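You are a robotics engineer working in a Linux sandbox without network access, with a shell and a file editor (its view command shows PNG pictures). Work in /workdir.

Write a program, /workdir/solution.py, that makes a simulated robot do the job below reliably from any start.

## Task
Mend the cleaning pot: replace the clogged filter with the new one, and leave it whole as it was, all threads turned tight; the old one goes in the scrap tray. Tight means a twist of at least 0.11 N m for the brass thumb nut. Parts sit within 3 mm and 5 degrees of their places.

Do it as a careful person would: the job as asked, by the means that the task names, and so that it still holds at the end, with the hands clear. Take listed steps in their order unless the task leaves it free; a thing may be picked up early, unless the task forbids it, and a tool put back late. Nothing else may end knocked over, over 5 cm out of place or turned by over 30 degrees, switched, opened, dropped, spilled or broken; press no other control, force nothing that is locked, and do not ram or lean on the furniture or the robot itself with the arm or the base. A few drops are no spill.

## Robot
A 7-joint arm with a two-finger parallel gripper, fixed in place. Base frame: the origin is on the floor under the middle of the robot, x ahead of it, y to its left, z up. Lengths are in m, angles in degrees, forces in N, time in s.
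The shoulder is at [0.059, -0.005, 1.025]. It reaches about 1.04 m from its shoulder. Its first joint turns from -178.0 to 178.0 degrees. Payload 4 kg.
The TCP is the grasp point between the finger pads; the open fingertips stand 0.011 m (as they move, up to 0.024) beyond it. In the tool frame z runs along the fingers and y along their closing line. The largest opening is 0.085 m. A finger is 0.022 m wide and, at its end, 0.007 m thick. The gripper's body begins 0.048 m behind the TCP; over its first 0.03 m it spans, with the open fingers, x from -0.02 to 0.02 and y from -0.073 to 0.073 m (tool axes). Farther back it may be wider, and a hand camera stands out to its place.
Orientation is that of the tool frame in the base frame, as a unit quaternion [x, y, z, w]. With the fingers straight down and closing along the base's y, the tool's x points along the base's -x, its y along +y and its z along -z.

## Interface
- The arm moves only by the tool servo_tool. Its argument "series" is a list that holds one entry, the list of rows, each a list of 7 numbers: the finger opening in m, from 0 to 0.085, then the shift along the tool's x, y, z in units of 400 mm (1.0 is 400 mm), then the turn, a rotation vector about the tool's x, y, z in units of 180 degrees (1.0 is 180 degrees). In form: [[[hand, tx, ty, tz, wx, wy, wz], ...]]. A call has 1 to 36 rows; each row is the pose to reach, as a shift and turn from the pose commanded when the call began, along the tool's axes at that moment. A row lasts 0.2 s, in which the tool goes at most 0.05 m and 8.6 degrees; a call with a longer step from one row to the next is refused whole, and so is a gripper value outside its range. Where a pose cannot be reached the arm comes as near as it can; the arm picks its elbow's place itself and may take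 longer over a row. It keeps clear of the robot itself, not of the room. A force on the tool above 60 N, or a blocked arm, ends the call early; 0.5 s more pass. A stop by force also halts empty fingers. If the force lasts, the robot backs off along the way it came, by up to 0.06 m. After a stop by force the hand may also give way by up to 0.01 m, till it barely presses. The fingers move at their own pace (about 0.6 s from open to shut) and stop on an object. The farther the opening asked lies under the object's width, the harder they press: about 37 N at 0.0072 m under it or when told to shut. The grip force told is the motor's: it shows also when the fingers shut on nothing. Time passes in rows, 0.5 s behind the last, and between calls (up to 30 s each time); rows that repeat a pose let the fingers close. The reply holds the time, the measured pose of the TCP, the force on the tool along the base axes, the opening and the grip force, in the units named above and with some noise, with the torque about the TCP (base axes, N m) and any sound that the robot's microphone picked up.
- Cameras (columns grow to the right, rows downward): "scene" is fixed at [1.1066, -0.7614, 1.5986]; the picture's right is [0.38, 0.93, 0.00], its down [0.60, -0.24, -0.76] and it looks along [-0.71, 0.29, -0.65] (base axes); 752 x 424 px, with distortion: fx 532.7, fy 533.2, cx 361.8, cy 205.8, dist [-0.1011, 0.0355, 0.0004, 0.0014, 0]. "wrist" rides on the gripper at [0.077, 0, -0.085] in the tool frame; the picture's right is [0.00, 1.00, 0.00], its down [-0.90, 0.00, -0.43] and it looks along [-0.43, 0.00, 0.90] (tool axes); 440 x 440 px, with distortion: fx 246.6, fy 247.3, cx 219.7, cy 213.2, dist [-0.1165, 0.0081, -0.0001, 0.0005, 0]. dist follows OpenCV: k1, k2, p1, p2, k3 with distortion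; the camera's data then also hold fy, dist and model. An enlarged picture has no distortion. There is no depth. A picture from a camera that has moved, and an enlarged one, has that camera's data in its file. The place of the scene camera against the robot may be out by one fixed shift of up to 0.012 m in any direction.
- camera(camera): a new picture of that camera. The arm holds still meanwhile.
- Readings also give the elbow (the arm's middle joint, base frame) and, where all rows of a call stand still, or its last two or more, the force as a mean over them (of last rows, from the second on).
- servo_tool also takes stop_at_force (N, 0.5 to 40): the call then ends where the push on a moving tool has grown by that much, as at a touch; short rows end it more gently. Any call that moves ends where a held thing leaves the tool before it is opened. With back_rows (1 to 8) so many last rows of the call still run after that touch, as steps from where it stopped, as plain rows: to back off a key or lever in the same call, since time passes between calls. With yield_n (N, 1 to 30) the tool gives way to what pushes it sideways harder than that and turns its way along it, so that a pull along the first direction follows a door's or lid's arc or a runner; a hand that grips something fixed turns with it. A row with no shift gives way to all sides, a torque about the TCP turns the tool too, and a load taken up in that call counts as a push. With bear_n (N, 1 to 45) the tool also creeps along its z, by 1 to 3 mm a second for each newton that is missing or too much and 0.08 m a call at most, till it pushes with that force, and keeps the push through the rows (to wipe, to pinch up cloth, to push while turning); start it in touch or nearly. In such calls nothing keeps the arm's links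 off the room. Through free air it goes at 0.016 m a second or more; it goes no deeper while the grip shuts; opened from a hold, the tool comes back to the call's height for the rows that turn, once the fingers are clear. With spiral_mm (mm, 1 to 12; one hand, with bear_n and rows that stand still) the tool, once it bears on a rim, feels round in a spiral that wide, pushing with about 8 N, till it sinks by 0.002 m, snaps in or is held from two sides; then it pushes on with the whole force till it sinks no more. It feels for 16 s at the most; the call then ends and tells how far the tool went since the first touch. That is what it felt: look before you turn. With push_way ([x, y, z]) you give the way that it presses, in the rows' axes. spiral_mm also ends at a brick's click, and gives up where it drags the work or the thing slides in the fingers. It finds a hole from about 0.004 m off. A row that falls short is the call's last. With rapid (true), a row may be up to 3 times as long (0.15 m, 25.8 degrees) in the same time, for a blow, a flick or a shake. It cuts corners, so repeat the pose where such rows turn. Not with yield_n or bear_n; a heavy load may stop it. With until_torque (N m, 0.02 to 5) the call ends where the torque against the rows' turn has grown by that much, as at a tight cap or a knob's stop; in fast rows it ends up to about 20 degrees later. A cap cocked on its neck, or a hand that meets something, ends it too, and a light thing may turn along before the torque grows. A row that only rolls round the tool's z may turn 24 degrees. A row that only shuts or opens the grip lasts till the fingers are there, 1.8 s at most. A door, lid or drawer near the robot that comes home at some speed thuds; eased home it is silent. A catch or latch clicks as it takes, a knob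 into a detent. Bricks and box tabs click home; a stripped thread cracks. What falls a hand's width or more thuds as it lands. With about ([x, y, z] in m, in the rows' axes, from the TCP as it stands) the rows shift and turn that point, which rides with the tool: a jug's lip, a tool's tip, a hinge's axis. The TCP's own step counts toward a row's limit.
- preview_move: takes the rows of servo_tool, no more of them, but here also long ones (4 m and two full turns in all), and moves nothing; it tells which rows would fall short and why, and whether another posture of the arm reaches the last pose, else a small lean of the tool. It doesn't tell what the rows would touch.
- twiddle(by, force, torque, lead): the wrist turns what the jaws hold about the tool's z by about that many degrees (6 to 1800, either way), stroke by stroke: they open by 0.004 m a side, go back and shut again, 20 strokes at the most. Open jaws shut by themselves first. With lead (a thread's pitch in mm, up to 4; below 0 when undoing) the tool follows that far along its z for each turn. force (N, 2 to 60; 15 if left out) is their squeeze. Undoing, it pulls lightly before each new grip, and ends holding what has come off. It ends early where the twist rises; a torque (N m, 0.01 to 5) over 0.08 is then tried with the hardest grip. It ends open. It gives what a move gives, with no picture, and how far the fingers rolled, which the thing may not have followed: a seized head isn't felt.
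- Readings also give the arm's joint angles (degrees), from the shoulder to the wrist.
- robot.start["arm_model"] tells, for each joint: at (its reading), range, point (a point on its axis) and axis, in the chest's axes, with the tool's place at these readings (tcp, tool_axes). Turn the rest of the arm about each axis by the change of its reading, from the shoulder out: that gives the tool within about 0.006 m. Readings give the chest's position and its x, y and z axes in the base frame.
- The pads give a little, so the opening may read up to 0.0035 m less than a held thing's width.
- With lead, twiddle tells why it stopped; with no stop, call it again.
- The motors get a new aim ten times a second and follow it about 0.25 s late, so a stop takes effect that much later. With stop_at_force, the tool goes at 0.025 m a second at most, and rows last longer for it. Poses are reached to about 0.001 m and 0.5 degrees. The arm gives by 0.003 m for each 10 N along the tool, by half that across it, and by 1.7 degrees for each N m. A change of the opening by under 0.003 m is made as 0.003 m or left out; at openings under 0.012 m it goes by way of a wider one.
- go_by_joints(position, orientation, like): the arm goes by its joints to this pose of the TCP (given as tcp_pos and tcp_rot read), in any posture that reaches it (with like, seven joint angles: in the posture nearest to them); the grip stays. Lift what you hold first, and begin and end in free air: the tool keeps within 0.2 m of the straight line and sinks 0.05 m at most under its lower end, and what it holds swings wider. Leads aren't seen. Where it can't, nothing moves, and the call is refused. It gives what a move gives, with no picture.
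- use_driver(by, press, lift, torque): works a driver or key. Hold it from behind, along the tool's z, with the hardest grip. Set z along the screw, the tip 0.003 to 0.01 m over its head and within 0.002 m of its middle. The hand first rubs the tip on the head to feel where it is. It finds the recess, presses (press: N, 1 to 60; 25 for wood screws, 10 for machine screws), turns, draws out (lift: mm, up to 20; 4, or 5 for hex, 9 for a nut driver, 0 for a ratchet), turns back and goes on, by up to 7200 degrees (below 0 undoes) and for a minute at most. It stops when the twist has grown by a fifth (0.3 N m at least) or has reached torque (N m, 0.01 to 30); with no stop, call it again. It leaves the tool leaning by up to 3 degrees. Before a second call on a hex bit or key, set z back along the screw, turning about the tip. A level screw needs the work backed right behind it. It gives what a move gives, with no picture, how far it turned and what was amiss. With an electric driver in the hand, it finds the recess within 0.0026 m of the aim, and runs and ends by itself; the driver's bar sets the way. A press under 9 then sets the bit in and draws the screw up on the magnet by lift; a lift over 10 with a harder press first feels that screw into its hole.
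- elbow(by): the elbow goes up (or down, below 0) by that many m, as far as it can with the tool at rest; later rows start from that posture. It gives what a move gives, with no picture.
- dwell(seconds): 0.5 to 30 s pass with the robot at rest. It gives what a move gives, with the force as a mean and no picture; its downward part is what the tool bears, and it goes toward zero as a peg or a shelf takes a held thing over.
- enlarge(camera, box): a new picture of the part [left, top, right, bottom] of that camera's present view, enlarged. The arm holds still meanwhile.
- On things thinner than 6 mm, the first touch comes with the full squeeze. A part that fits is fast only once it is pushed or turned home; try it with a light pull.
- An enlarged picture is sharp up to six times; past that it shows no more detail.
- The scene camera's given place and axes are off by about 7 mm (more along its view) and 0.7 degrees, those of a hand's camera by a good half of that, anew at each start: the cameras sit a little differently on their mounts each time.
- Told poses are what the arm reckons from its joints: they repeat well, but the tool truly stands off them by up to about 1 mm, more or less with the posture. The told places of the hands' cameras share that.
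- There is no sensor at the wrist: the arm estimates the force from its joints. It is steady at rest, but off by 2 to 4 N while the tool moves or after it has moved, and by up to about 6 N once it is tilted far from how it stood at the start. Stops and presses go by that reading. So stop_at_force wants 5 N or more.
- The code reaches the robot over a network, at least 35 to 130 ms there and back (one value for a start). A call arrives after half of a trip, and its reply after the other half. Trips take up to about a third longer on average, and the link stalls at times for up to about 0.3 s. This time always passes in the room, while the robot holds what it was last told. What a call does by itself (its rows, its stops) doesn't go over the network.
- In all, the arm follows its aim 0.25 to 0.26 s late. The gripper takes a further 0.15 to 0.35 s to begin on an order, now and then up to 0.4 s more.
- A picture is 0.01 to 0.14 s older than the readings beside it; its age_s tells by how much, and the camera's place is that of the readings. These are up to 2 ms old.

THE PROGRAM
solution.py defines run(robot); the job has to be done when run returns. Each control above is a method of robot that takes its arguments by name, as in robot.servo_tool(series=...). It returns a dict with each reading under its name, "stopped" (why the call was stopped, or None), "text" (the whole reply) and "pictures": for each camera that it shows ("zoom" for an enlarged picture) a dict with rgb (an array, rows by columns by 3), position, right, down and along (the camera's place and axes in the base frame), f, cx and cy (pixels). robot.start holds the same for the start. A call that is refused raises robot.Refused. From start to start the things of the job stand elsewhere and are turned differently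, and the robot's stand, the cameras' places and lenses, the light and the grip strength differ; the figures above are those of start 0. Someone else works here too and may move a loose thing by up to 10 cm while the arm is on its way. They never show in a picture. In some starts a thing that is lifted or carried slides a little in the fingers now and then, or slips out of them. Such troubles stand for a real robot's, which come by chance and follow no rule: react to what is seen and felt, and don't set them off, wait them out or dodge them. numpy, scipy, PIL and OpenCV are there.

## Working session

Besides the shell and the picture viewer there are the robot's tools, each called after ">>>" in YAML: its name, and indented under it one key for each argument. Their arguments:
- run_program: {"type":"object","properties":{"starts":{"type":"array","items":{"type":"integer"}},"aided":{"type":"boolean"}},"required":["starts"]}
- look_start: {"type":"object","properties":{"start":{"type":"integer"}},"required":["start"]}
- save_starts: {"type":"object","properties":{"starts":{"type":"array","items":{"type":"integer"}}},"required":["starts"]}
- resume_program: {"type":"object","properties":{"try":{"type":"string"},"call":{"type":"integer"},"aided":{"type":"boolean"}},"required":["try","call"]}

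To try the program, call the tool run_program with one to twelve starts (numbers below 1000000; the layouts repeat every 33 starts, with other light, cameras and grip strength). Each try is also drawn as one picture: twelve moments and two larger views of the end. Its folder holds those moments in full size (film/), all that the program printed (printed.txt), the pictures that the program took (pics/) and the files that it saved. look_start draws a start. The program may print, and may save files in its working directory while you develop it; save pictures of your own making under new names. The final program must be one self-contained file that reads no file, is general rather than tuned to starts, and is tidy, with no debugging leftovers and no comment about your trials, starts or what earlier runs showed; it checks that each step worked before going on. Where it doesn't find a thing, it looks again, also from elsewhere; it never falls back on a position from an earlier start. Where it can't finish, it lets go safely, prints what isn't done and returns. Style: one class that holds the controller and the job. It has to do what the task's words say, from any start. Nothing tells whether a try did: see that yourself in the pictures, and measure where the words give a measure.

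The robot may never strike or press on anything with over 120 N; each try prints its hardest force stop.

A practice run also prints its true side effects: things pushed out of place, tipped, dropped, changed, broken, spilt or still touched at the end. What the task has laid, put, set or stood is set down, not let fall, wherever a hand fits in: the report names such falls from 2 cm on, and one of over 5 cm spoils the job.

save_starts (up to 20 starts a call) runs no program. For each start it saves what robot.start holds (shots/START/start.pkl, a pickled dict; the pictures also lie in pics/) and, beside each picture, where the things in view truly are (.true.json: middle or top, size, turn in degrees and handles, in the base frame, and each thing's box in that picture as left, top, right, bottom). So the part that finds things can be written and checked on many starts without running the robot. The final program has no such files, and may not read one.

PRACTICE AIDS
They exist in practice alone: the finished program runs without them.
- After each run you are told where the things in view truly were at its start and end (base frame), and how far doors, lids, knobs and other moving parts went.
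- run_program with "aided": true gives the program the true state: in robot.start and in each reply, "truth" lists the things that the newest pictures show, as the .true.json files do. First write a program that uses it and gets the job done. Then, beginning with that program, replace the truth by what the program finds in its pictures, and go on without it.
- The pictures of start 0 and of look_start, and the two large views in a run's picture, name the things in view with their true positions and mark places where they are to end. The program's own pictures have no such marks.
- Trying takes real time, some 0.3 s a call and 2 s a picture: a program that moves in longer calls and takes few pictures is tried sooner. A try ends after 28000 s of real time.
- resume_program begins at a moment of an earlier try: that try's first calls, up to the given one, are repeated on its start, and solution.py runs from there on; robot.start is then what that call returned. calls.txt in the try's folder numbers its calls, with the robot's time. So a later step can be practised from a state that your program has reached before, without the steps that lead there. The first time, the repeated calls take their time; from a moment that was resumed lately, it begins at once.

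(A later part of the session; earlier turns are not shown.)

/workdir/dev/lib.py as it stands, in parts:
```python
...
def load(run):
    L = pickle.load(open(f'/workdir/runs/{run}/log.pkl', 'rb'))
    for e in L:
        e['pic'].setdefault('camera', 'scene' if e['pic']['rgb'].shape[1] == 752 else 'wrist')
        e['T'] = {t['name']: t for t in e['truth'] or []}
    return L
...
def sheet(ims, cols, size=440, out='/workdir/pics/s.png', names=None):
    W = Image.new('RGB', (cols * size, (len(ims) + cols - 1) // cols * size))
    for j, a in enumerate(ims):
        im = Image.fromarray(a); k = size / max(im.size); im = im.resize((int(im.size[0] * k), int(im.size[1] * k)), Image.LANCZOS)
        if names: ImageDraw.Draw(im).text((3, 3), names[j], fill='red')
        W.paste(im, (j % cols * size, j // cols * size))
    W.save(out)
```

```bash
cd /workdir; for s in 1 5; do echo == $s; grep -n -E "X |recognise|Setback|plan|held" runs/020_start$s/log.txt | cut -c1-260 | head -50; done
```

```text
== 1
14:  43.9   recognise 10 new filter [ 399.06 -468.38  740.  ] (array([ 393.08, -478.63,  740.  ]), array([0., 0., 1.]), 'q 0.85') ('TRUE', [0.401, -0.489, 0.753], -83.0, 0)
15:  43.9   recognise 11 new filter [ 163.06 -434.38  740.  ] None ('TRUE', [0.401, -0.489, 0.753], -83.0, 0)
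16:  43.9   recognise 12 new filter [ 139.06 -520.38  740.  ] None ('TRUE', [0.401, -0.489, 0.753], -83.0, 0)
17:  50.8   recognise 13 new filter [ 393.08 -478.63  740.  ] (array([ 400.82, -489.43,  740.  ]), array([0., 0., 1.]), 'q 0.94') ('TRUE', [0.401, -0.489, 0.753], -83.0, 0)
43: 180.1   held thumb nut [ 0.03  0.05 26.5 ] [-0. -0. -1.] 0.0255
46: 192.8 X drop thumb nut from pot 0.091 tilt 40 ('TRUE', [0.423, -0.317, 0.748], -3.0, 180) pot [ 0.29 -0.44  0.74]
48: 195.8   recognise 22 thumb nut [ 357.9 -352.3  740. ] None ('TRUE', [0.423, -0.317, 0.748], -3.0, 180)
49: 195.8   recognise 24 thumb nut [ 417.9 -310.3  740. ] (array([ 415.86, -311.18,  756.3 ]), array([ 0.,  0., -1.]), 'q 0.69') ('TRUE', [0.423, -0.317, 0.748], -3.0, 180)
50: 200.1   recognise 25 thumb nut [ 415.86 -311.18  740.  ] (array([ 424.08, -318.52,  740.  ]), array([0., 0., 1.]), 'q 0.77') ('TRUE', [0.423, -0.317, 0.748], -3.0, 180)
51: 200.1   plan [ 424.08 -318.52  766.5 ] turn 0 lean [ 0. -0.  0.]
54: 210.1   held thumb nut [ 0.24  0.03 26.9 ] [ 0.  0. -1.] 0.0258
55: 212.4 X result True 31s ('TRUE', [0.423, -0.317, 0.915], -3.0, 180) (array([ 0.43, -0.32,  0.91]), array([ 0., -0.,  1.]))
57: 220.6 X drop thumb nut from pot 0.053 tilt 40 ('TRUE', [0.269, -0.586, 0.748], 6.0, 180) pot [ 0.29 -0.44  0.74]
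59: 223.8   recognise 27 thumb nut [ 229.8 -481.6  740. ] None ('TRUE', [0.269, -0.586, 0.748], 6.0, 180)
60: 223.8   recognise 29 thumb nut [ 265.8 -571.6  740. ] (array([ 260.62, -577.26,  752.61]), array([ 0.63,  0.77, -0.06]), 'q 0.89') ('TRUE', [0.269, -0.586, 0.748], 6.0, 180)
61: 228.8   recognise 30 thumb nut [ 265.69 -571.1   740.  ] (array([ 269.8 , -587.79,  762.23]), array([ 0.,  0., -1.]), 'q 0.75') ('TRUE', [0.269, -0.586, 0.748], 6.0, 180)
62: 228.8   plan [ 283.19 -586.7   766.86] turn 74 lean [-3.65 44.85  0.  ]
64:Setback (recover): the thumb nut is no longer where it was
65: 244.2   recognise 32 thumb nut [ 269.8  -587.79  740.  ] (array([ 270.08, -587.67,  760.57]), array([ 0.,  0., -1.]), 'q 0.75') ('TRUE', [0.269, -0.586, 0.748], 6.0, 180)
66: 244.2   plan [ 283.47 -586.58  766.11] turn 74 lean [-3.67 44.85  0.  ]
68:Setback (recover): the thumb nut is no longer where it was
69: 259.4   recognise 34 thumb nut [ 270.08 -587.67  740.  ] (array([ 270.11, -587.75,  760.92]), array([ 0.,  0., -1.]), 'q 0.76') ('TRUE', [0.269, -0.586, 0.748], 6.0, 180)
70: 259.4   plan [ 283.5  -586.65  766.11] turn 74 lean [-3.67 44.85  0.  ]
72:Setback (recover): the thumb nut is no longer where it was
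73: 274.6   recognise 36 thumb nut [ 270.11 -587.75  740.  ] (array([ 270.23, -587.91,  760.96]), array([ 0.,  0., -1.]), 'q 0.77') ('TRUE', [0.269, -0.586, 0.748], 6.0, 180)
74: 274.6   plan [ 283.62 -586.81  766.11] turn 74 lean [-3.67 44.85  0.  ]
76:Setback (recover): the thumb nut is no longer where it was
77: 290.6   recognise 38 thumb nut [ 270.23 -587.91  740.  ] (array([ 270.01, -587.56,  760.71]), array([ 0.,  0., -1.]), 'q 0.76') ('TRUE', [0.269, -0.586, 0.748], 6.0, 180)
78: 290.6   plan [ 283.4  -586.46  766.11] turn 74 lean [-3.67 44.85  0.  ]
80:Setback (recover): the thumb nut is no longer where it was
81: 306.6   recognise 40 thumb nut [ 270.01 -587.56  740.  ] (array([ 270.13, -587.9 ,  760.88]), array([ 0.,  0., -1.]), 'q 0.75') ('TRUE', [0.269, -0.586, 0.748], 6.0, 180)
82: 306.6   plan [ 283.52 -586.8   766.11] turn 74 lean [-3.67 44.85  0.  ]
84:Setback (recover): the thumb nut is no longer where it was
85: 324.0   recognise 42 thumb nut [ 270.13 -587.9   740.  ] (array([ 270.13, -587.46,  760.7 ]), array([ 0.,  0., -1.]), 'q 0.74') ('TRUE', [0.269, -0.586, 0.748], 6.0, 180)
86: 324.0   plan [ 283.52 -586.36  766.11] turn 74 lean [-3.68 44.85  0.  ]
88:Setback (recover): the thumb nut is no longer where it was
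89: 340.7   recognise 44 thumb nut [ 270.13 -587.46  740.  ] (array([ 269.99, -587.6 ,  760.92]), array([ 0.,  0., -1.]), 'q 0.76') ('TRUE', [0.269, -0.586, 0.748], 6.0, 180)
90: 340.7   plan [ 283.38 -586.5   766.11] turn 74 lean [-3.66 44.85  0.  ]
92:Setback (recover): the thumb nut is no longer where it was
93: 350.7 X result False 138s ('TRUE', [0.269, -0.586, 0.748], 6.0, 180) None
== 5
14:  46.4   recognise 10 new filter [ 329.   -646.77  739.8 ] (array([ 332.16, -644.18,  739.8 ]), array([0., 0., 1.]), 'q 1.00') ('TRUE', [0.344, -0.641, 0.753], -99.0, 0)
15:  46.4   recognise 11 new filter [-163.   -696.77  739.8 ] None ('TRUE', [0.344, -0.641, 0.753], -99.0, 0)
16:  46.4   recognise 12 new filter [ 203.   -294.77  739.8 ] None ('TRUE', [0.344, -0.641, 0.753], -99.0, 0)
17:  54.4   recognise 13 new filter [ 332.16 -644.18  739.8 ] (array([ 342.29, -640.31,  739.8 ]), array([0., 0., 1.]), 'q 0.96') ('TRUE', [0.344, -0.641, 0.753], -99.0, 0)
43: 201.8   held thumb nut [ 0.03  0.04 26.5 ] [-0. -0. -1.] 0.0256
46: 214.8 X drop thumb nut from pot 0.037 tilt 20 ('TRUE', [0.164, -0.541, 0.748], 160.0, 180) pot [ 0.15 -0.65  0.74]
48: 217.5   recognise 22 thumb nut [ 166.4 -555.6  739.8] (array([ 163.4 , -540.23,  739.8 ]), array([0., 0., 1.]), 'q 0.62') ('TRUE', [0.164, -0.541, 0.748], 160.0, 180)
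49: 217.5   plan [ 163.4  -540.23  766.3 ] turn 135 lean [ 0. -0.  0.]
52: 231.0   held thumb nut [-0.04 -0.15 26.7 ] [ 0.  0. -1.] 0.0256
53: 232.6 X result True 29s ('TRUE', [0.164, -0.54, 0.916], 160.0, 180) (array([ 0.16, -0.54,  0.91]), array([0., 0., 1.]))
55: 242.4 X drop thumb nut from pot 0.066 tilt 0 ('TRUE', [0.077, -0.7, 0.748], 24.0, 180) pot [ 0.15 -0.65  0.74]
57: 245.2   recognise 24 thumb nut [  72.5 -703.8  739.8] (array([  74.42, -699.12,  739.8 ]), array([0., 0., 1.]), 'q 0.72') ('TRUE', [0.077, -0.7, 0.748], 24.0, 180)
58: 245.2   plan [  74.42 -699.12  766.3 ] turn -60 lean [ 0. -0.  0.]
61:Setback (recover): the hand met something on its way down
62: 260.1   recognise 25 thumb nut [  74.42 -699.12  739.8 ] (array([  74.51, -698.64,  739.8 ]), array([0., 0., 1.]), 'q 0.65') ('TRUE', [0.077, -0.7, 0.748], 24.0, 180)
63: 260.1   plan [  74.51 -698.64  766.3 ] turn -60 lean [ 0. -0.  0.]
66:Setback (recover): the hand met something on its way down
67: 274.6   recognise 26 thumb nut [  74.51 -698.64  739.8 ] (array([  74.4 , -698.94,  739.8 ]), array([0., 0., 1.]), 'q 0.66') ('TRUE', [0.077, -0.7, 0.748], 24.0, 180)
68: 274.6   plan [  74.4  -698.94  766.3 ] turn -60 lean [ 0. -0.  0.]
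71:Setback (recover): the hand met something on its way down
72: 289.1   recognise 27 thumb nut [  74.4  -698.94  739.8 ] (array([  74.44, -698.99,  739.8 ]), array([0., 0., 1.]), 'q 0.65') ('TRUE', [0.077, -0.7, 0.748], 24.0, 180)
73: 289.1   plan [  74.44 -698.99  766.3 ] turn -60 lean [ 0. -0.  0.]
76:Setback (recover): the hand met something on its way down
77: 303.5   recognise 28 thumb nut [  74.44 -698.99  739.8 ] (array([  74.47, -699.01,  739.8 ]), array([0., 0., 1.]), 'q 0.67') ('TRUE', [0.077, -0.7, 0.748], 24.0, 180)
78: 303.5   plan [  74.47 -699.01  766.3 ] turn -60 lean [ 0. -0.  0.]
81:Setback (recover): the hand met something on its way down
82: 318.5   recognise 29 thumb nut [  74.47 -699.01  739.8 ] (array([  74.54, -698.86,  739.8 ]), array([0., 0., 1.]), 'q 0.65') ('TRUE', [0.077, -0.7, 0.748], 24.0, 180)
83: 318.5   plan [  74.54 -698.86  766.3 ] turn -60 lean [ 0. -0.  0.]
86:Setback (recover): the hand met something on its way down
87: 333.1   recognise 30 thumb nut [  74.54 -698.86  739.8 ] (array([  74.5 , -699.09,  739.8 ]), array([0., 0., 1.]), 'q 0.66') ('TRUE', [0.077, -0.7, 0.748], 24.0, 180)
88: 333.1   plan [  74.5  -699.09  766.3 ] turn -60 lean [ 0. -0.  0.]
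91:Setback (recover): the hand met something on its way down
92: 347.5   recognise 31 thumb nut [  74.5  -699.09  739.8 ] (array([  74.6 , -699.04,  759.08]), array([ 0.,  0., -1.]), 'q 0.61') ('TRUE', [0.077, -0.7, 0.748], 24.0, 180)
93: 347.5   plan [  65.05 -693.79  767.11] turn -119 lean [-16.86 -30.67   0.  ]
95:Setback (recover): the thumb nut is no longer where it was
96: 358.1 X result False 126s ('TRUE', [0.077, -0.7, 0.748], 24.0, 180) None
```

```bash
cd /workdir/dev; cat > v1.py <<'E'
from lib import *
ims=[];names=[]
for run,ids in (('020_start1',[25,26,30,31,32]),('020_start5',[22,23,24,25,31,32])):
    L=load(run)
    for j in ids:
        if j<len(L): ims.append(L[j]['pic']['rgb']); names.append(run[-2:]+' #%d '%j+L[j]['tag'][:30])
sheet(ims,4,440,names=names)
E
python v1.py
```

```text
(no output)
```

View /workdir/pics/s.png

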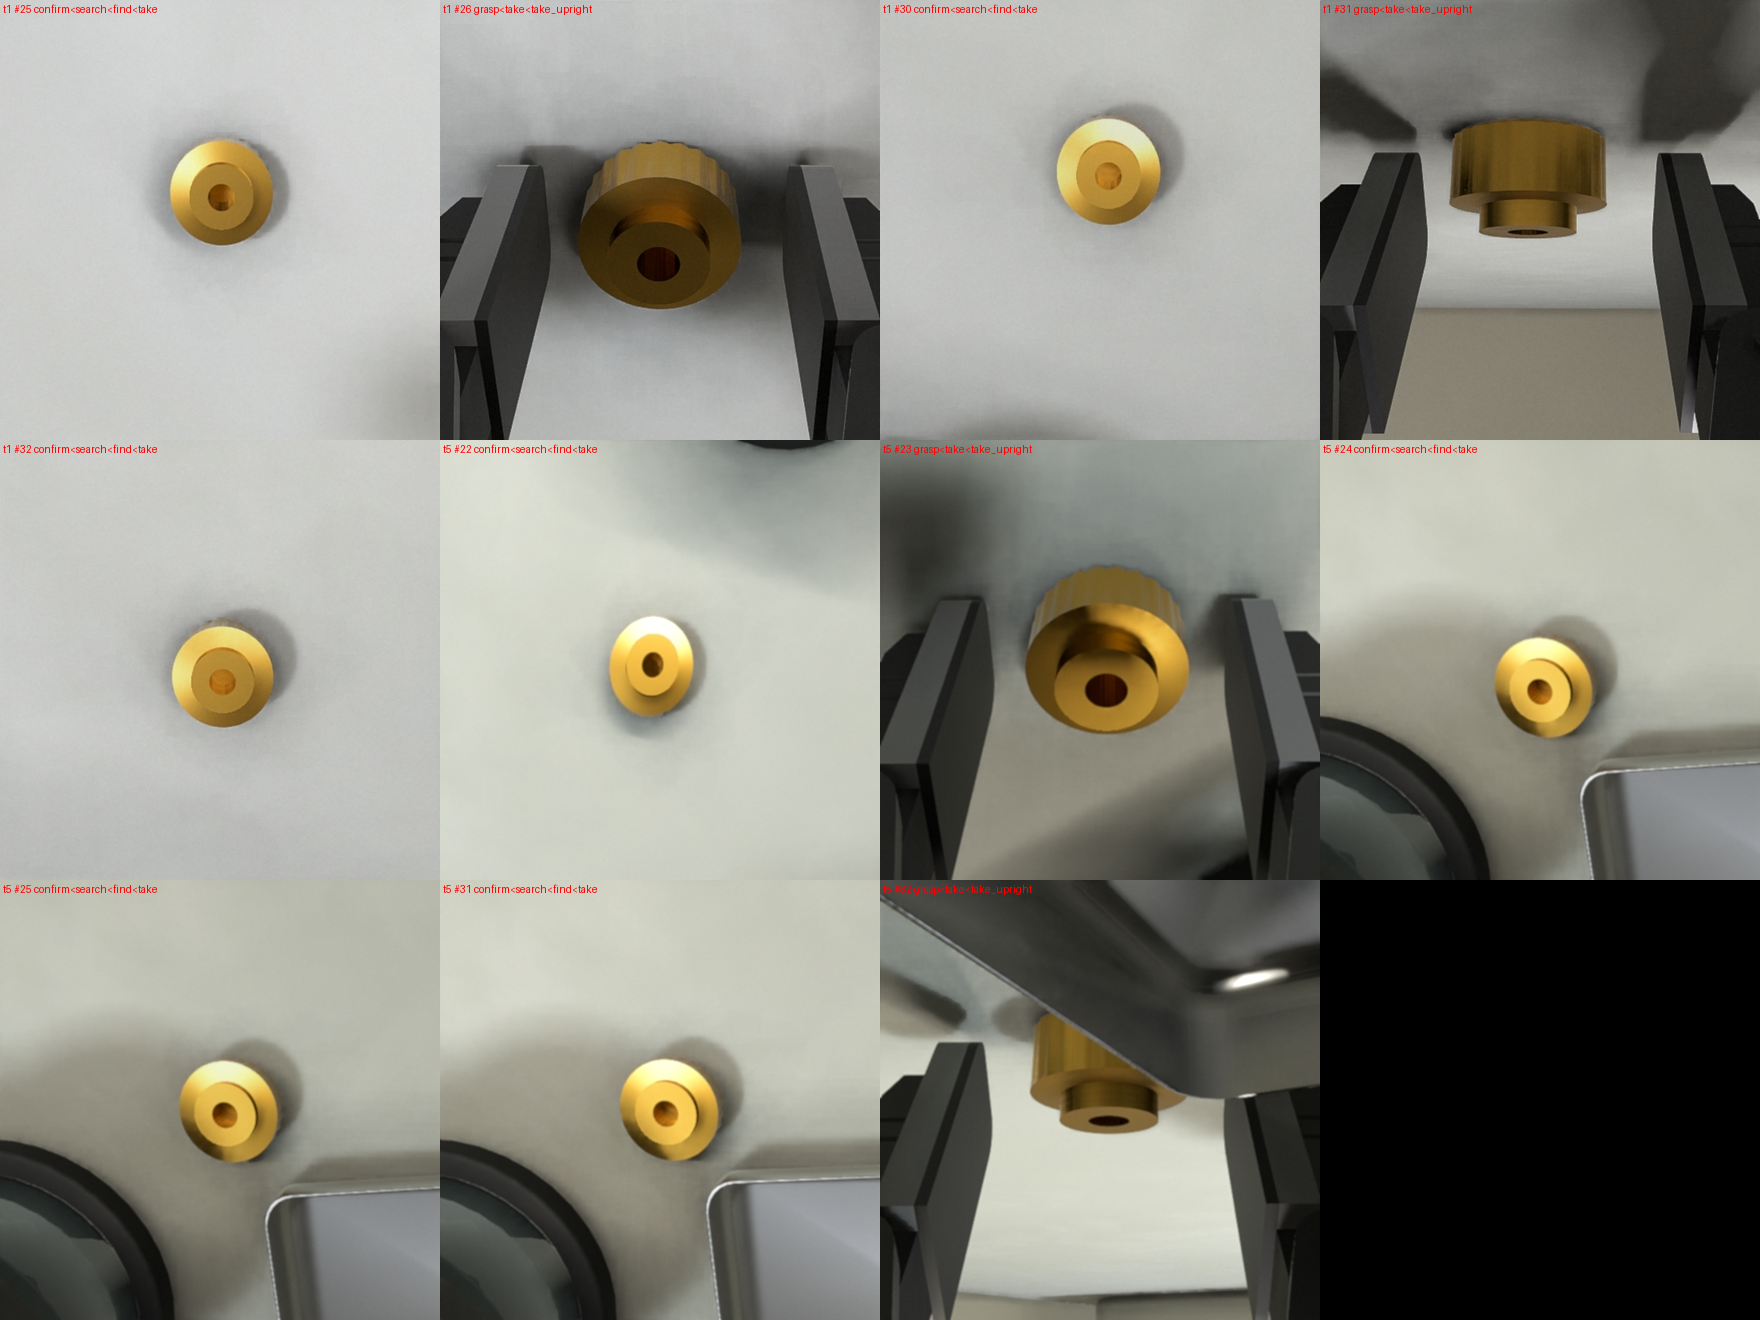

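```bash
cd /workdir/dev; cat > v2.py <<'E'
from lib import *
import glob
ims=[];names=[]
for run in ('018_start0','018_start3','018_start7','018_start18'):
    L=load(run)
    k=0
    for j,e in enumerate(L):
        if 'brass thumb nut' in e['T'] and e['pic']['camera']=='wrist' and (e.get('rec',[''])[0]=='thumb nut' or (e['tag'].startswith('grasp<take<take_upright') and j>len(L)-22)):
            ims.append(e['pic']['rgb']); names.append(run[-2:]+' #%d '%j+e['tag'][:30])
sheet(ims[:12],4,440,names=names)
E
python v2.py; cat ../shots/0/pics/000_scene.true.json | head -80
```

```text
{"time_s": 0.0, "things": [{"name": "cleaning pot", "centre": [0.335, -0.637, 0.803], "size": [0.101, 0.094, 0.127], "yaw": -129.0, "tilt": 0, "foot_top_z": [0.74, 0.867], "box": [263, 239, 309, 297]}, {"name": "new filter", "centre": [0.464, -0.644, 0.753], "size": [0.026, 0.025, 0.026], "yaw": -75.0, "tilt": 0, "foot_top_z": [0.74, 0.766], "box": [295, 315, 309, 334]}, {"name": "blue filter guard", "centre": [0.333, -0.64, 0.843], "size": [0.037, 0.037, 0.03], "yaw": -129.0, "tilt": 0, "foot_top_z": [0.828, 0.858], "box": [272, 237, 292, 258]}, {"name": "brass thumb nut", "centre": [0.333, -0.64, 0.866], "size": [0.026, 0.026, 0.016], "yaw": -129.0, "tilt": 0, "foot_top_z": [0.858, 0.874], "box": [274, 230, 287, 244]}, {"name": "scrap tray", "top": [0.171, -0.611, 0.744], "size": [0.104, 0.074], "yaw": 172.0}]}
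```

View /workdir/pics/s.png

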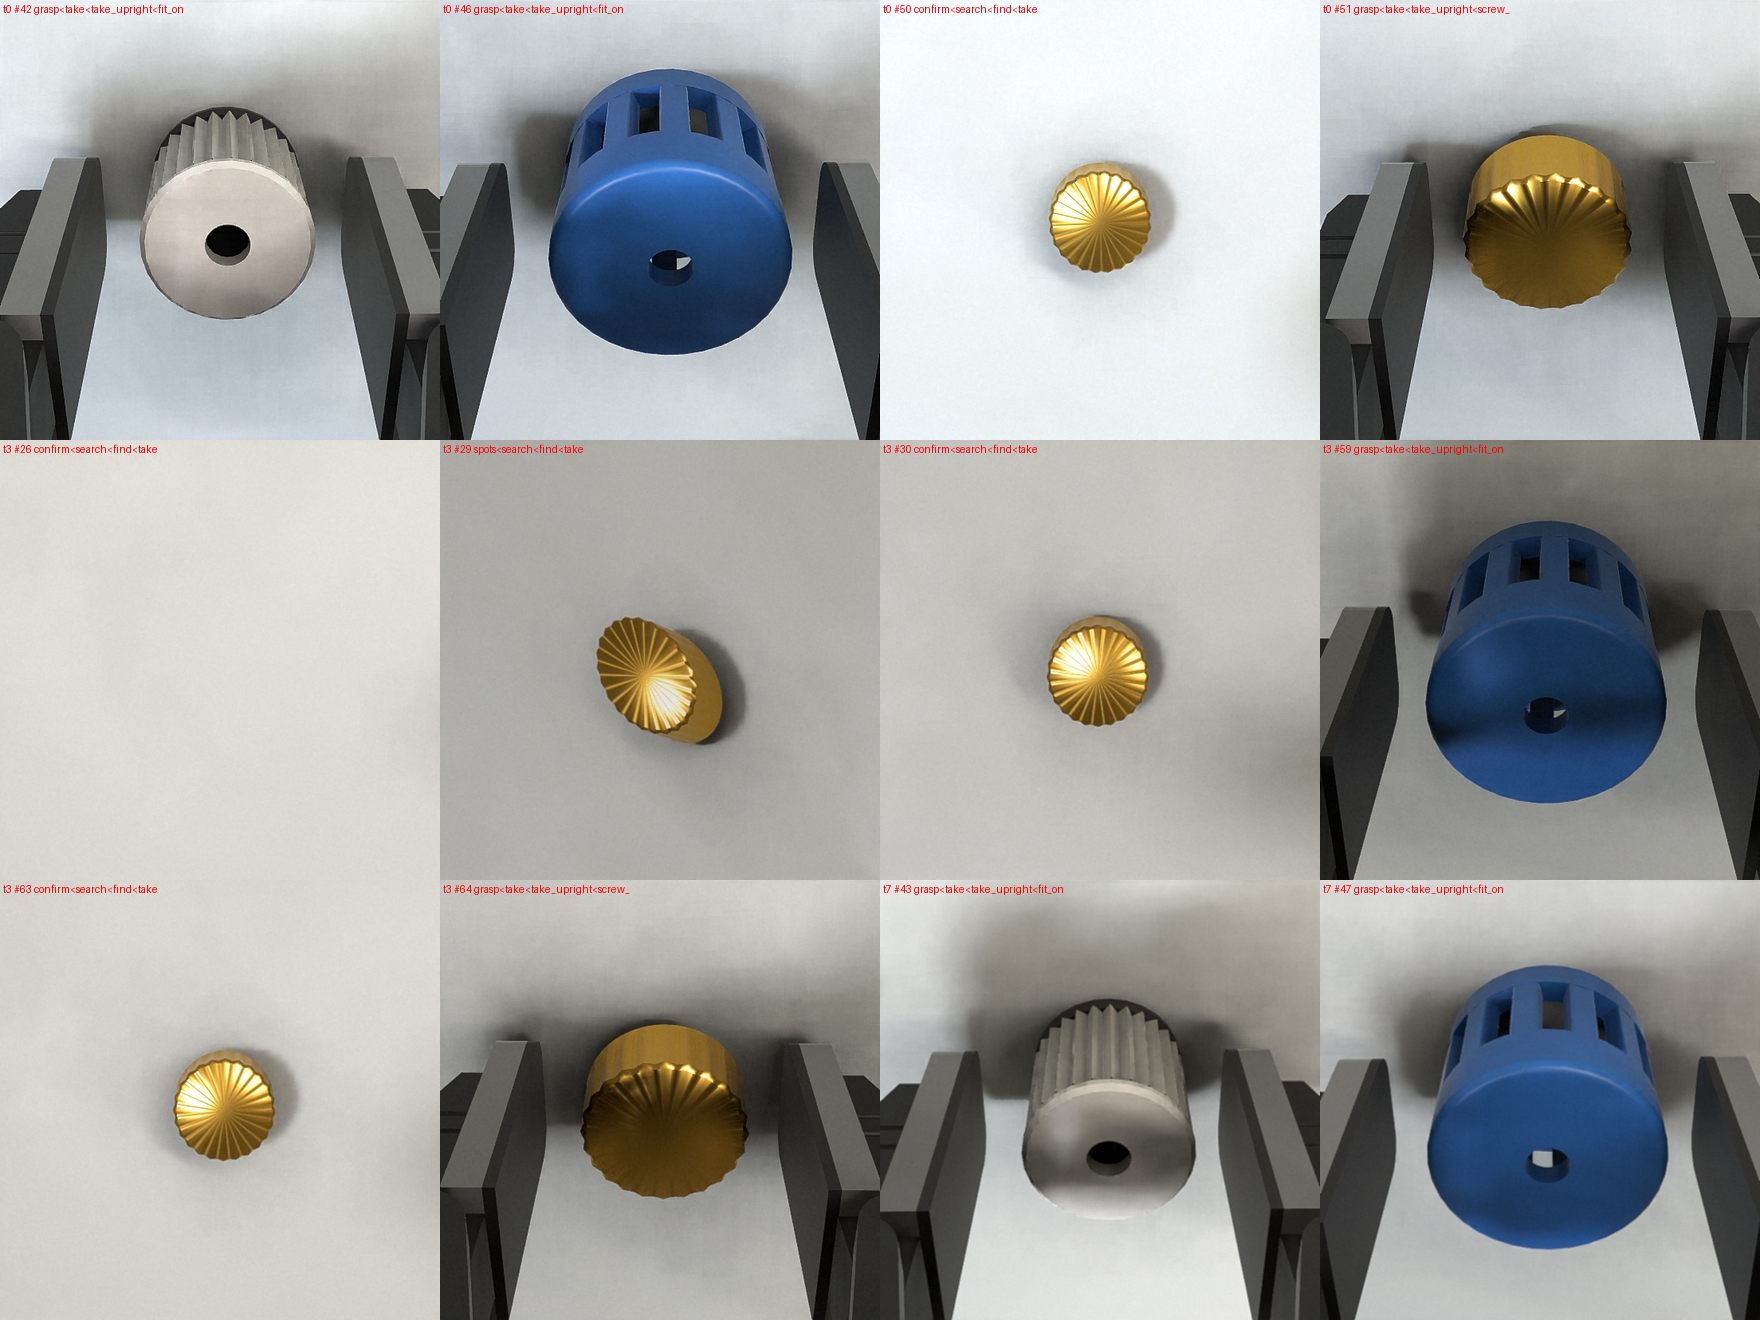

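```bash
cd /workdir; for s in 19 22; do echo == $s; sed -n '/X drop/,$p' runs/020_start$s/log.txt | grep -E "X |recognise|Setback|plan|held|fit.*grasp|stop" | sed 's/array//g; s/TRUE//' | cut -c1-190 | head -75; done
```

```text
== 19
 246.5 X drop guard from pot 0.184 tilt 0 ('', [0.266, -0.349, 0.755], -170.0, 0) pot [ 0.24 -0.55  0.74]
 248.6   recognise 29 guard [ 275.5 -310.1  740. ] None ('', [0.266, -0.349, 0.755], -170.0, 0)
 248.6   recognise 31 guard [ 265.5 -352.1  740. ] (([ 271.08, -352.79,  740.  ]), ([0., 0., 1.]), 'q 0.98') ('', [0.266, -0.349, 0.755], -170.0, 0)
 254.3   recognise 32 guard [ 271.08 -352.79  740.  ] (([ 265.43, -350.56,  740.  ]), ([0., 0., 1.]), 'q 0.91') ('', [0.266, -0.349, 0.755], -170.0, 0)
 254.3   plan [ 265.43 -350.56  775.  ] turn 0 lean [ 0. -0.  0.]
 262.2   fit 33 grasp<take<take_upright d [0.29 0.63 0.  ] q 1.00
 266.4   held guard [ 0.01  0.28 35.7 ] [ 0.   -0.01 -1.  ] 0.036
 268.0 X result True 29s ('', [0.267, -0.348, 0.915], -170.0, 1) (([ 0.27, -0.35,  0.9 ]), ([0.01, 0.01, 1.  ]))
 272.1   stop drop<job<run<<module> [0.1899, -0.4797, 0.9341] [0.3, -1.1, 0.7]  ['heard: thud']
 275.7 X drop guard from pot 0.039 tilt 0 ('', [0.105, -0.371, 0.755], -82.0, 180) pot [ 0.24 -0.55  0.74]
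 278.4   recognise 34 guard [ 189.9 -479.7  740. ] None ('', [0.105, -0.371, 0.755], -82.0, 180)
 278.4   recognise 36 guard [ 103.9 -373.7  740. ] (([ 108.58, -373.36,  770.  ]), ([ 0.,  0., -1.]), 'q 0.69') ('', [0.105, -0.371, 0.755], -82.0, 180)
 278.4   recognise 37 guard [  71.9 -371.7  740. ] None ('', [0.105, -0.371, 0.755], -82.0, 180)
 278.4   recognise 38 guard [ 135.9 -375.7  740. ] None ('', [0.105, -0.371, 0.755], -82.0, 180)
 286.8   recognise 39 guard [ 108.58 -373.36  740.  ] (([ 104.72, -371.06,  769.84]), ([ 0.,  0., -1.]), 'q 0.72') ('', [0.105, -0.371, 0.755], -82.0, 180)
 286.8   plan [  93.96 -379.12  766.77] turn -58 lean [ 26.99 -36.01   0.  ]
 296.6   fit 40 grasp<take<take_upright d [1.83 0.86 0.  ] q 0.60
 299.1   held guard [-12.16  -0.19   7.53] [ 0.71 -0.    0.7 ] 0.0364
 306.4   held guard [-11.39  -0.72   5.7 ] [ 0.71 -0.    0.7 ] 0.0364
 315.4   stop move<set_down<park<take_upright [0.3883, -0.4352, 0.7701] [0.9, 1.1, 1.4] stopped in row 12: the force on the tool []
 324.1   recognise 44 guard [ 379.38 -442.38  740.  ] (([ 392.08, -436.39,  759.55]), ([-0.8 , -0.6 ,  0.03]), 'q 0.74') ('', [0.38, -0.444, 0.758], -54.0, 90)
 324.1   plan [ 371.68 -451.54  776.9 ] turn 92 lean [ 16.7  -22.49   0.  ]
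 333.8   fit 45 grasp<take<take_upright d [-0.53  0.37  0.  ] q 0.76
 338.4   held guard [14.25 -0.71 27.87] [-0.87 -0.   -0.5 ] 0.0352
 348.1   held guard [14.31 -0.65 27.91] [-0.87 -0.   -0.5 ] 0.0352
 356.1   stop move<set_down<park<take_upright [0.4007, -0.4512, 0.7762] [-1.3, 0.9, -0.8] stopped in row 11: the force on the tool []
 364.8   recognise 49 guard [ 391.38 -458.38  740.  ] (([ 377.77, -468.03,  758.95]), ([ 0.81,  0.58, -0.03]), 'q 0.87') ('', [0.391, -0.458, 0.758], 126.0, 90)
 364.8   plan [ 401.36 -451.02  772.75] turn 89 lean [-24.28  33.67   0.  ]
 375.0   fit 50 grasp<take<take_upright d [-5.2   4.55  0.  ] q 0.15
Setback (recover): the guard is no longer where it was
 381.4   recognise 51 guard [ 389.93 -459.26  740.  ] (([ 377.95, -468.26,  759.24]), ([ 0.81,  0.59, -0.02]), 'q 0.88') ('', [0.391, -0.458, 0.758], 126.0, 90)
 381.4   plan [ 401.49 -451.27  773.15] turn 89 lean [-24.16  33.47   0.  ]
 391.4   fit 52 grasp<take<take_upright d [-7.47  2.92  0.  ] q 0.16
Setback (recover): the guard is no longer where it was
 397.9   recognise 53 guard [ 390.11 -459.48  740.  ] (([ 377.91, -468.06,  759.1 ]), ([ 0.81,  0.58, -0.02]), 'q 0.89') ('', [0.391, -0.458, 0.758], 126.0, 90)
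 397.9   plan [ 401.47 -451.09  773.  ] turn 89 lean [-24.14  33.52   0.  ]
 408.1   fit 54 grasp<take<take_upright d [-0.51 -7.72  0.  ] q 0.11
Setback (recover): the guard is no longer where it was
 414.5   recognise 55 guard [ 390.08 -459.3   740.  ] (([ 378.12, -467.96,  758.96]), ([ 0.81,  0.58, -0.03]), 'q 0.86') ('', [0.391, -0.458, 0.758], 126.0, 90)
 414.5   plan [ 401.72 -450.98  772.77] turn 89 lean [-24.23  33.66   0.  ]
 424.5   fit 56 grasp<take<take_upright d [0.19 0.46 0.  ] q 0.42
 426.6   held guard [-12.49   0.17  29.98] [ 0.77 -0.   -0.64] 0.0352
 434.6   held guard [-12.41  -0.52  30.07] [ 0.77 -0.   -0.64] 0.0352
 442.3   stop move<set_down<park<take_upright [0.102, -0.6538, 0.7688] [0.4, 2.4, 2.0] stopped in row 11: the force on the tool []
 450.4   recognise 60 guard [ 103.38 -668.38  740.  ] (([ 102.6 , -670.27,  740.  ]), ([0., 0., 1.]), 'q 0.86') ('', [0.104, -0.669, 0.755], 18.0, 0)
 450.4   plan [ 102.6  -670.27  775.  ] turn 0 lean [ 0. -0.  0.]
 458.0   fit 61 grasp<take<take_upright d [0.79 0.17 0.  ] q 0.95
 462.0   held guard [ 0.47  0.34 35.3 ] [-0.    0.01 -1.  ] 0.0352
 463.7 X result True 196s ('', [0.104, -0.669, 0.915], 19.0, 0) (([ 0.1 , -0.67,  0.9 ]), ([-0., -0.,  1.]))
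 471.6 X drop guard from pot 0.010 tilt 40 ('', [-0.101, -0.796, 0.758], 25.0, 90) pot [ 0.24 -0.55  0.74]
 474.8   recognise 62 guard [ 175.1 -597.8  740. ] None ('', [-0.101, -0.796, 0.758], 25.0, 90)
 474.8   recognise 64 guard [-108.9 -801.8  740. ] (([ -93.08, -814.39,  758.71]), ([-0.42,  0.91,  0.  ]), 'q 0.89') ('', [-0.101, -0.796, 0.758], 25.0, 90)
 481.1   recognise 65 guard [ -99.37 -800.77  740.  ] (([-108.36, -781.94,  755.32]), ([ 0.43, -0.9 ,  0.02]), 'q 0.81') ('', [-0.101, -0.796, 0.758], 25.0, 90)
 481.1   plan [-104.19 -790.73  773.33] turn 37 lean [-18.87  -8.95   0.  ]
 489.6   fit 66 grasp<take<take_upright d [-0.53  0.88  0.  ] q 0.52
 493.1   held guard [-15.3   -0.06  13.84] [ 0.94 -0.    0.34] 0.0352
 510.8   stop move<set_down<park<take_upright [0.3742, -0.4458, 0.7739] [0.3, 0.4, 0.5] stopped in row 13: the force on the tool []
 519.5   recognise 70 guard [ 379.38 -442.38  740.  ] (([ 393.4 , -436.26,  755.53]), ([-0.79, -0.6 ,  0.09]), 'q 0.79') ('', [0.383, -0.444, 0.758], 126.0, 90)
 519.5   plan [ 373.9  -451.06  774.16] turn 92 lean [ 15.15 -19.96   0.  ]
 529.4   fit 71 grasp<take<take_upright d [0.55 0.17 0.  ] q 0.59
 533.7   held guard [15.02 -0.24 27.07] [-0.87  0.   -0.5 ] 0.036
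 540.7   held guard [17.37 -0.16 23.01] [-0.87  0.   -0.5 ] 0.036
 548.4   stop move<set_down<park<take_upright [0.092, -0.6689, 0.7731] [0.3, 1.1, 2.0] stopped in row 9: the force on the tool  []
 557.3   recognise 75 guard [ 103.38 -668.38  740.  ] (([ 121.5 , -666.41,  759.2 ]), ([-1.  , -0.08, -0.02]), 'q 0.97') ('', [0.107, -0.667, 0.758], 95.0, 90)
 557.3   plan [  92.6  -668.76  773.18] turn -88 lean [  3.33 -41.     0.  ]
 567.6   fit 76 grasp<take<take_upright d [ 0.02 -0.18  0.  ] q 0.38
Setback (recover): the guard is no longer where it was
 574.0   recognise 77 guard [ 106.55 -667.62  740.  ] (([ 121.71, -666.47,  758.98]), ([-1.  , -0.08, -0.02]), 'q 0.96') ('', [0.107, -0.667, 0.758], 95.0, 90)
 574.0   plan [  92.84 -668.89  773.01] turn -88 lean [  3.42 -40.9    0.  ]
 584.8   fit 78 grasp<take<take_upright d [ 0.49 -0.22  0.  ] q 0.45
 587.5   held guard [-12.46  -0.11  29.54] [ 0.77  0.   -0.64] 0.0352
 595.5   held guard [-12.17   0.09  29.89] [ 0.77  0.   -0.64] 0.0352
 603.3   stop move<set_down<park<take_upright [0.3712, -0.4306, 0.7679] [-0.1, -1.7, 3.1] stopped in row 11: the force on the tool []
 610.6   recognise 82 guard [ 379.38 -442.38  740.  ] (([ 379.98, -443.98,  740.  ]), ([0., 0., 1.]), 'q 0.89') ('', [0.38, -0.443, 0.755], -160.0, 0)
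 610.6   plan [ 379.98 -443.98  775.  ] turn 0 lean [ 0. -0.  0.]
== 22
 245.0 X drop guard from pot 0.197 tilt 40 ('', [0.179, -0.491, 0.758], 48.0, 90) pot [ 0.29 -0.63  0.74]
 248.2   recognise 28 guard [ 224.5 -410.8  739.7] None ('', [0.179, -0.491, 0.758], 48.0, 90)
 248.2   recognise 30 guard [ 182.5 -488.8  739.7] (([ 197.14, -498.44,  755.68]), ([-0.73,  0.68,  0.01]), 'q 0.71') ('', [0.179, -0.491, 0.758], 48.0, 90)
 253.6   recognise 31 guard [ 186.13 -488.26  739.7 ] (([ 190.1 , -499.6 ,  757.48]), ([-0.75,  0.67,  0.01]), 'q 0.90') ('', [0.179, -0.491, 0.758], 48.0, 90)
 253.6   plan [ 167.01 -479.    769.97] turn 36 lean [-32.94 -36.92   0.  ]
 262.5   fit 32 grasp<take<take_upright d [-0.71 -0.17  0.  ] q 0.68
 264.0   held guard [10.45 -0.02 31.31] [-0.64  0.   -0.77] 0.0357
 271.0   held guard [13.04 -0.57 29.53] [-0.64  0.   -0.77] 0.0357
 278.4   stop move<set_down<park<take_upright [0.3701, -0.4744, 0.7738] [-1.3, 0.9, 2.5] stopped in row 11: the force on the tool []
 285.7   recognise 36 guard [ 363.64 -472.01  739.7 ] (([ 360.46, -471.89,  739.7 ]), ([0., 0., 1.]), 'q 0.88') ('', [0.361, -0.473, 0.755], 35.0, 0)
 285.7   plan [ 360.46 -471.89  774.7 ] turn 0 lean [ 0. -0.  0.]
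 293.2   fit 37 grasp<take<take_upright d [ 0.04 -0.1   0.  ] q 0.99
 297.4   held guard [ 0.1 -0.6 35. ] [ 0.  0. -1.] 0.0364
 299.0 X result True 63s ('', [0.361, -0.473, 0.916], 35.0, 0) (([ 0.36, -0.47,  0.9 ]), ([ 0., -0.,  1.]))
 303.6   stop drop<job<run<<module> [0.0888, -0.7184, 0.9341] [-1.0, 1.0, -0.6]  ['heard: thud']
 307.2 X drop guard from pot 0.165 tilt 20 ('', [0.111, -0.797, 0.755], -22.0, 180) pot [ 0.29 -0.63  0.74]
 309.7   recognise 38 guard [  88.8 -718.4  739.7] None ('', [0.111, -0.797, 0.755], -22.0, 180)
 309.7   recognise 40 guard [ 114.8 -790.4  739.7] None ('', [0.111, -0.797, 0.755], -22.0, 180)
 309.7   recognise 41 guard [ 102.8 -822.4  739.7] None ('', [0.111, -0.797, 0.755], -22.0, 180)
 316.4   recognise 43 guard [ 110.8 -804.4  739.7] (([ 110.43, -795.81,  770.52]), ([ 0.,  0., -1.]), 'q 0.71') ('', [0.111, -0.797, 0.755], -22.0, 180)
 320.1   recognise 44 guard [ 110.43 -795.81  739.7 ] (([ 110.67, -794.83,  769.26]), ([ 0.,  0., -1.]), 'q 0.62') ('', [0.111, -0.797, 0.755], -22.0, 180)
 320.1   plan [  98.63 -788.86  766.19] turn -119 lean [-19.98 -40.32   0.  ]
 330.6   fit 45 grasp<take<take_upright d [ 2.94 -2.67  0.  ] q 0.45
 334.9   held guard [-11.85  -0.55   7.01] [ 0.71 -0.    0.71] 0.0364
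 342.0   held guard [-10.86  -0.16   2.81] [ 0.71 -0.    0.71] 0.0364
 349.5   stop move<set_down<park<take_upright [0.3718, -0.4673, 0.7678] [-1.6, -0.7, 3.0] stopped in row 11: the force on the tool []
 358.1   recognise 49 guard [ 363.64 -472.01  739.7 ] (([ 347.26, -475.07,  759.31]), ([0.85, 0.53, 0.04]), 'q 0.72') ('', [0.36, -0.468, 0.758], -57.0, 90)
 358.1   plan [ 371.12 -460.22  775.01] turn 88 lean [-19.92  32.     0.  ]
 367.6   fit 50 grasp<take<take_upright d [3.69 3.13 0.  ] q 0.40
Setback (recover): the guard is no longer where it was
 373.5   recognise 51 guard [ 359.98 -467.15  739.7 ] (([ 346.93, -475.21,  758.22]), ([0.84, 0.53, 0.02]), 'q 0.65') ('', [0.36, -0.468, 0.758], -57.0, 90)
 373.5   plan [ 370.97 -460.    773.29] turn 88 lean [-20.83  32.92   0.  ]
 383.1   fit 52 grasp<take<take_upright d [1.33 0.62 0.  ] q 0.58
 387.6   held guard [-12.93  -0.19  30.11] [ 0.77 -0.   -0.64] 0.0357
 396.7   held guard [-14.93  -0.49  31.61] [ 0.77 -0.   -0.64] 0.0357
 398.7   stop move<approach<set_down<park [0.0708, -0.4473, 0.9304] [-1.6, 2.1, -0.6]  ['out of reach, approached as far as the arm can: row 1 (row 1: joint 4 at its end (1 is at the shoulde
Setback (recover): the arm stopped short: out of reach
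 402.9   held guard [-14.67  -0.38  31.92] [ 0.77 -0.   -0.64] 0.0357
 410.7   stop move<set_down<park<take_upright [0.3553, -0.4599, 0.7723] [-3.4, 2.0, 1.9] stopped in row 11: the force on the tool []
 419.0   recognise 59 guard [ 363.64 -472.01  739.7 ] (([ 363.5 , -471.63,  770.12]), ([ 0.,  0., -1.]), 'q 0.69') ('', [0.365, -0.472, 0.755], -73.0, 180)
 419.0   plan [ 376.92 -470.98  767.06] turn 59 lean [-2.16 44.95  0.  ]
 429.9   fit 60 grasp<take<take_upright d [-1.   -0.64  0.  ] q 0.45
 434.0   held guard [-11.92  -0.6    7.03] [ 0.71 -0.    0.7 ] 0.0353
 443.6   held guard [-12.99  -0.49   5.98] [ 0.71 -0.    0.7 ] 0.0353
 451.2   stop move<set_down<park<take_upright [0.1833, -0.4891, 0.7698] [-0.8, -0.6, 1.9] stopped in row 12: the force on the tool []
 459.6   recognise 64 guard [ 173.64 -492.01  739.7 ] (([ 158.46, -495.25,  759.14]), ([0.98, 0.22, 0.05]), 'q 0.68') ('', [0.173, -0.492, 0.758], 103.0, 90)
 459.6   plan [ 188.18 -488.69  772.83] turn -92 lean [-10.18  46.13   0.  ]
 470.5   fit 65 grasp<take<take_upright d [1.33 0.54 0.  ] q 0.48
 474.9   held guard [10.88 -0.04 31.16] [-0.65 -0.   -0.76] 0.0353
 484.1   held guard [ 9.92 -0.76 36.14] [-0.65 -0.   -0.76] 0.0353
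 485.0   stop move<travel<approach<set_down [0.3723, -0.4733, 0.9346] [-0.2, -0.4, 1.3]  ['out of reach, approached as far as the arm can: row 1 (row 1: joint 6 at its end (1 is at the shoul
 492.4   stop move<set_down<park<take_upright [0.3768, -0.4757, 0.7769] [-0.6, -0.2, 1.7] stopped in row 11: the force on the tool []
 496.5   stop move<rise<travel<confirm [0.3756, -0.4755, 0.9241] [-0.5, -1.1, -0.9]  ['out of reach, approached as far as the arm can: row 4 (row 4: joint 6 at its end (1 is at the shoulder)
 499.7   recognise 69 guard [ 363.64 -472.01  739.7 ] (([ 365.82, -472.05,  769.51]), ([ 0.,  0., -1.]), 'q 0.71') ('', [0.365, -0.473, 0.757], -87.0, 172)
 499.7   plan [ 379.23 -471.36  766.45] turn 59 lean [-2.3  44.94  0.  ]
 509.5   fit 70 grasp<take<take_upright d [-2.23 -0.62  0.  ] q 0.45
 513.3   held guard [-11.36   0.14   7.21] [ 0.71 -0.    0.71] 0.0364
 522.0   held guard [-11.53   1.08   4.47] [ 0.71 -0.    0.71] 0.0364
 529.5   stop move<set_down<park<take_upright [0.1858, -0.4747, 0.7694] [-1.3, 0.2, 1.7] stopped in row 11: the force on the tool []
 538.8   recognise 74 guard [ 175.64 -476.01  739.7 ] (([ 160.56, -478.06,  759.37]), ([0.97, 0.23, 0.04]), 'q 0.68') ('', [0.174, -0.475, 0.758], 104.0, 90)
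 538.8   plan [ 190.24 -471.01  772.89] turn -92 lean [-10.99  46.28   0.  ]
 549.3   fit 75 grasp<take<take_upright d [1.03 0.47 0.  ] q 0.58
 551.7   held guard [10.55 -0.05 31.75] [-0.64  0.   -0.77] 0.0353
 559.7   held guard [10.41 -0.59 35.66] [-0.64  0.   -0.77] 0.0353
 560.6   stop move<travel<approach<set_down [0.3732, -0.473, 0.9339] [-0.2, -0.9, 0.3]  ['out of reach, approached as far as the arm can: row 1 (row 1: joint 6 at its end (1 is at the should
 567.4   stop move<set_down<park<take_upright [0.3757, -0.4752, 0.7767] [-1.7, 0.1, 0.5] stopped in row 11: the force on the tool []
 571.4   stop move<rise<travel<confirm [0.3753, -0.4743, 0.9231] [-0.5, -0.1, 0.2]  ['out of reach, approached as far as the arm can: row 4 (row 4: joint 6 at its end (1 is at the shoulder);
 574.6   recognise 79 guard [ 363.64 -472.01  739.7 ] (([ 365.48, -472.07,  769.51]), ([ 0.,  0., -1.]), 'q 0.70') ('', [0.366, -0.473, 0.755], -116.0, 180)
 574.6   plan [ 378.9  -471.39  766.45] turn 59 lean [-2.28 44.94  0.  ]
 584.2   fit 80 grasp<take<take_upright d [-2.29 -0.93  0.  ] q 0.44
 589.3   held guard [-11.92   0.27   7.24] [0.71 0.   0.71] 0.0364
 595.3   held guard [-10.84  -0.19   4.94] [0.71 0.   0.71] 0.0364
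 602.9   stop move<set_down<park<take_upright [0.1655, -0.4788, 0.7699] [-3.3, 1.4, -1.0] stopped in row 10: the force on the tool []
Setback (recover): the guard will not stand upright
 611.2   recognise 84 guard [ 175.64 -476.01  739.7 ] (([ 161.01, -476.28,  758.84]), ([ 0.97,  0.24, -0.01]), 'q 0.85') ('', [0.176, -0.474, 0.758], -76.0, 90)
```

```bash
cd /workdir/dev; cat > v1.py <<'E'
from lib import *
ims=[];names=[]
for spec in sys.argv[3:]:
    run,ids=spec.split(':'); L=load(run)
    for j in map(int,ids.split(',')):
        if j<len(L): ims.append(L[j]['pic']['rgb']); names.append(run[-2:]+' #%d '%j+L[j]['tag'][:30])
sheet(ims,int(sys.argv[1]),int(sys.argv[2]),names=names)
E
python v1.py 5 380 020_start19:39,40,41,42,43,44,45,49,50,65,66,70,71,75,76 020_start22:49,50,59,64,65
```

```text
(no output)
```

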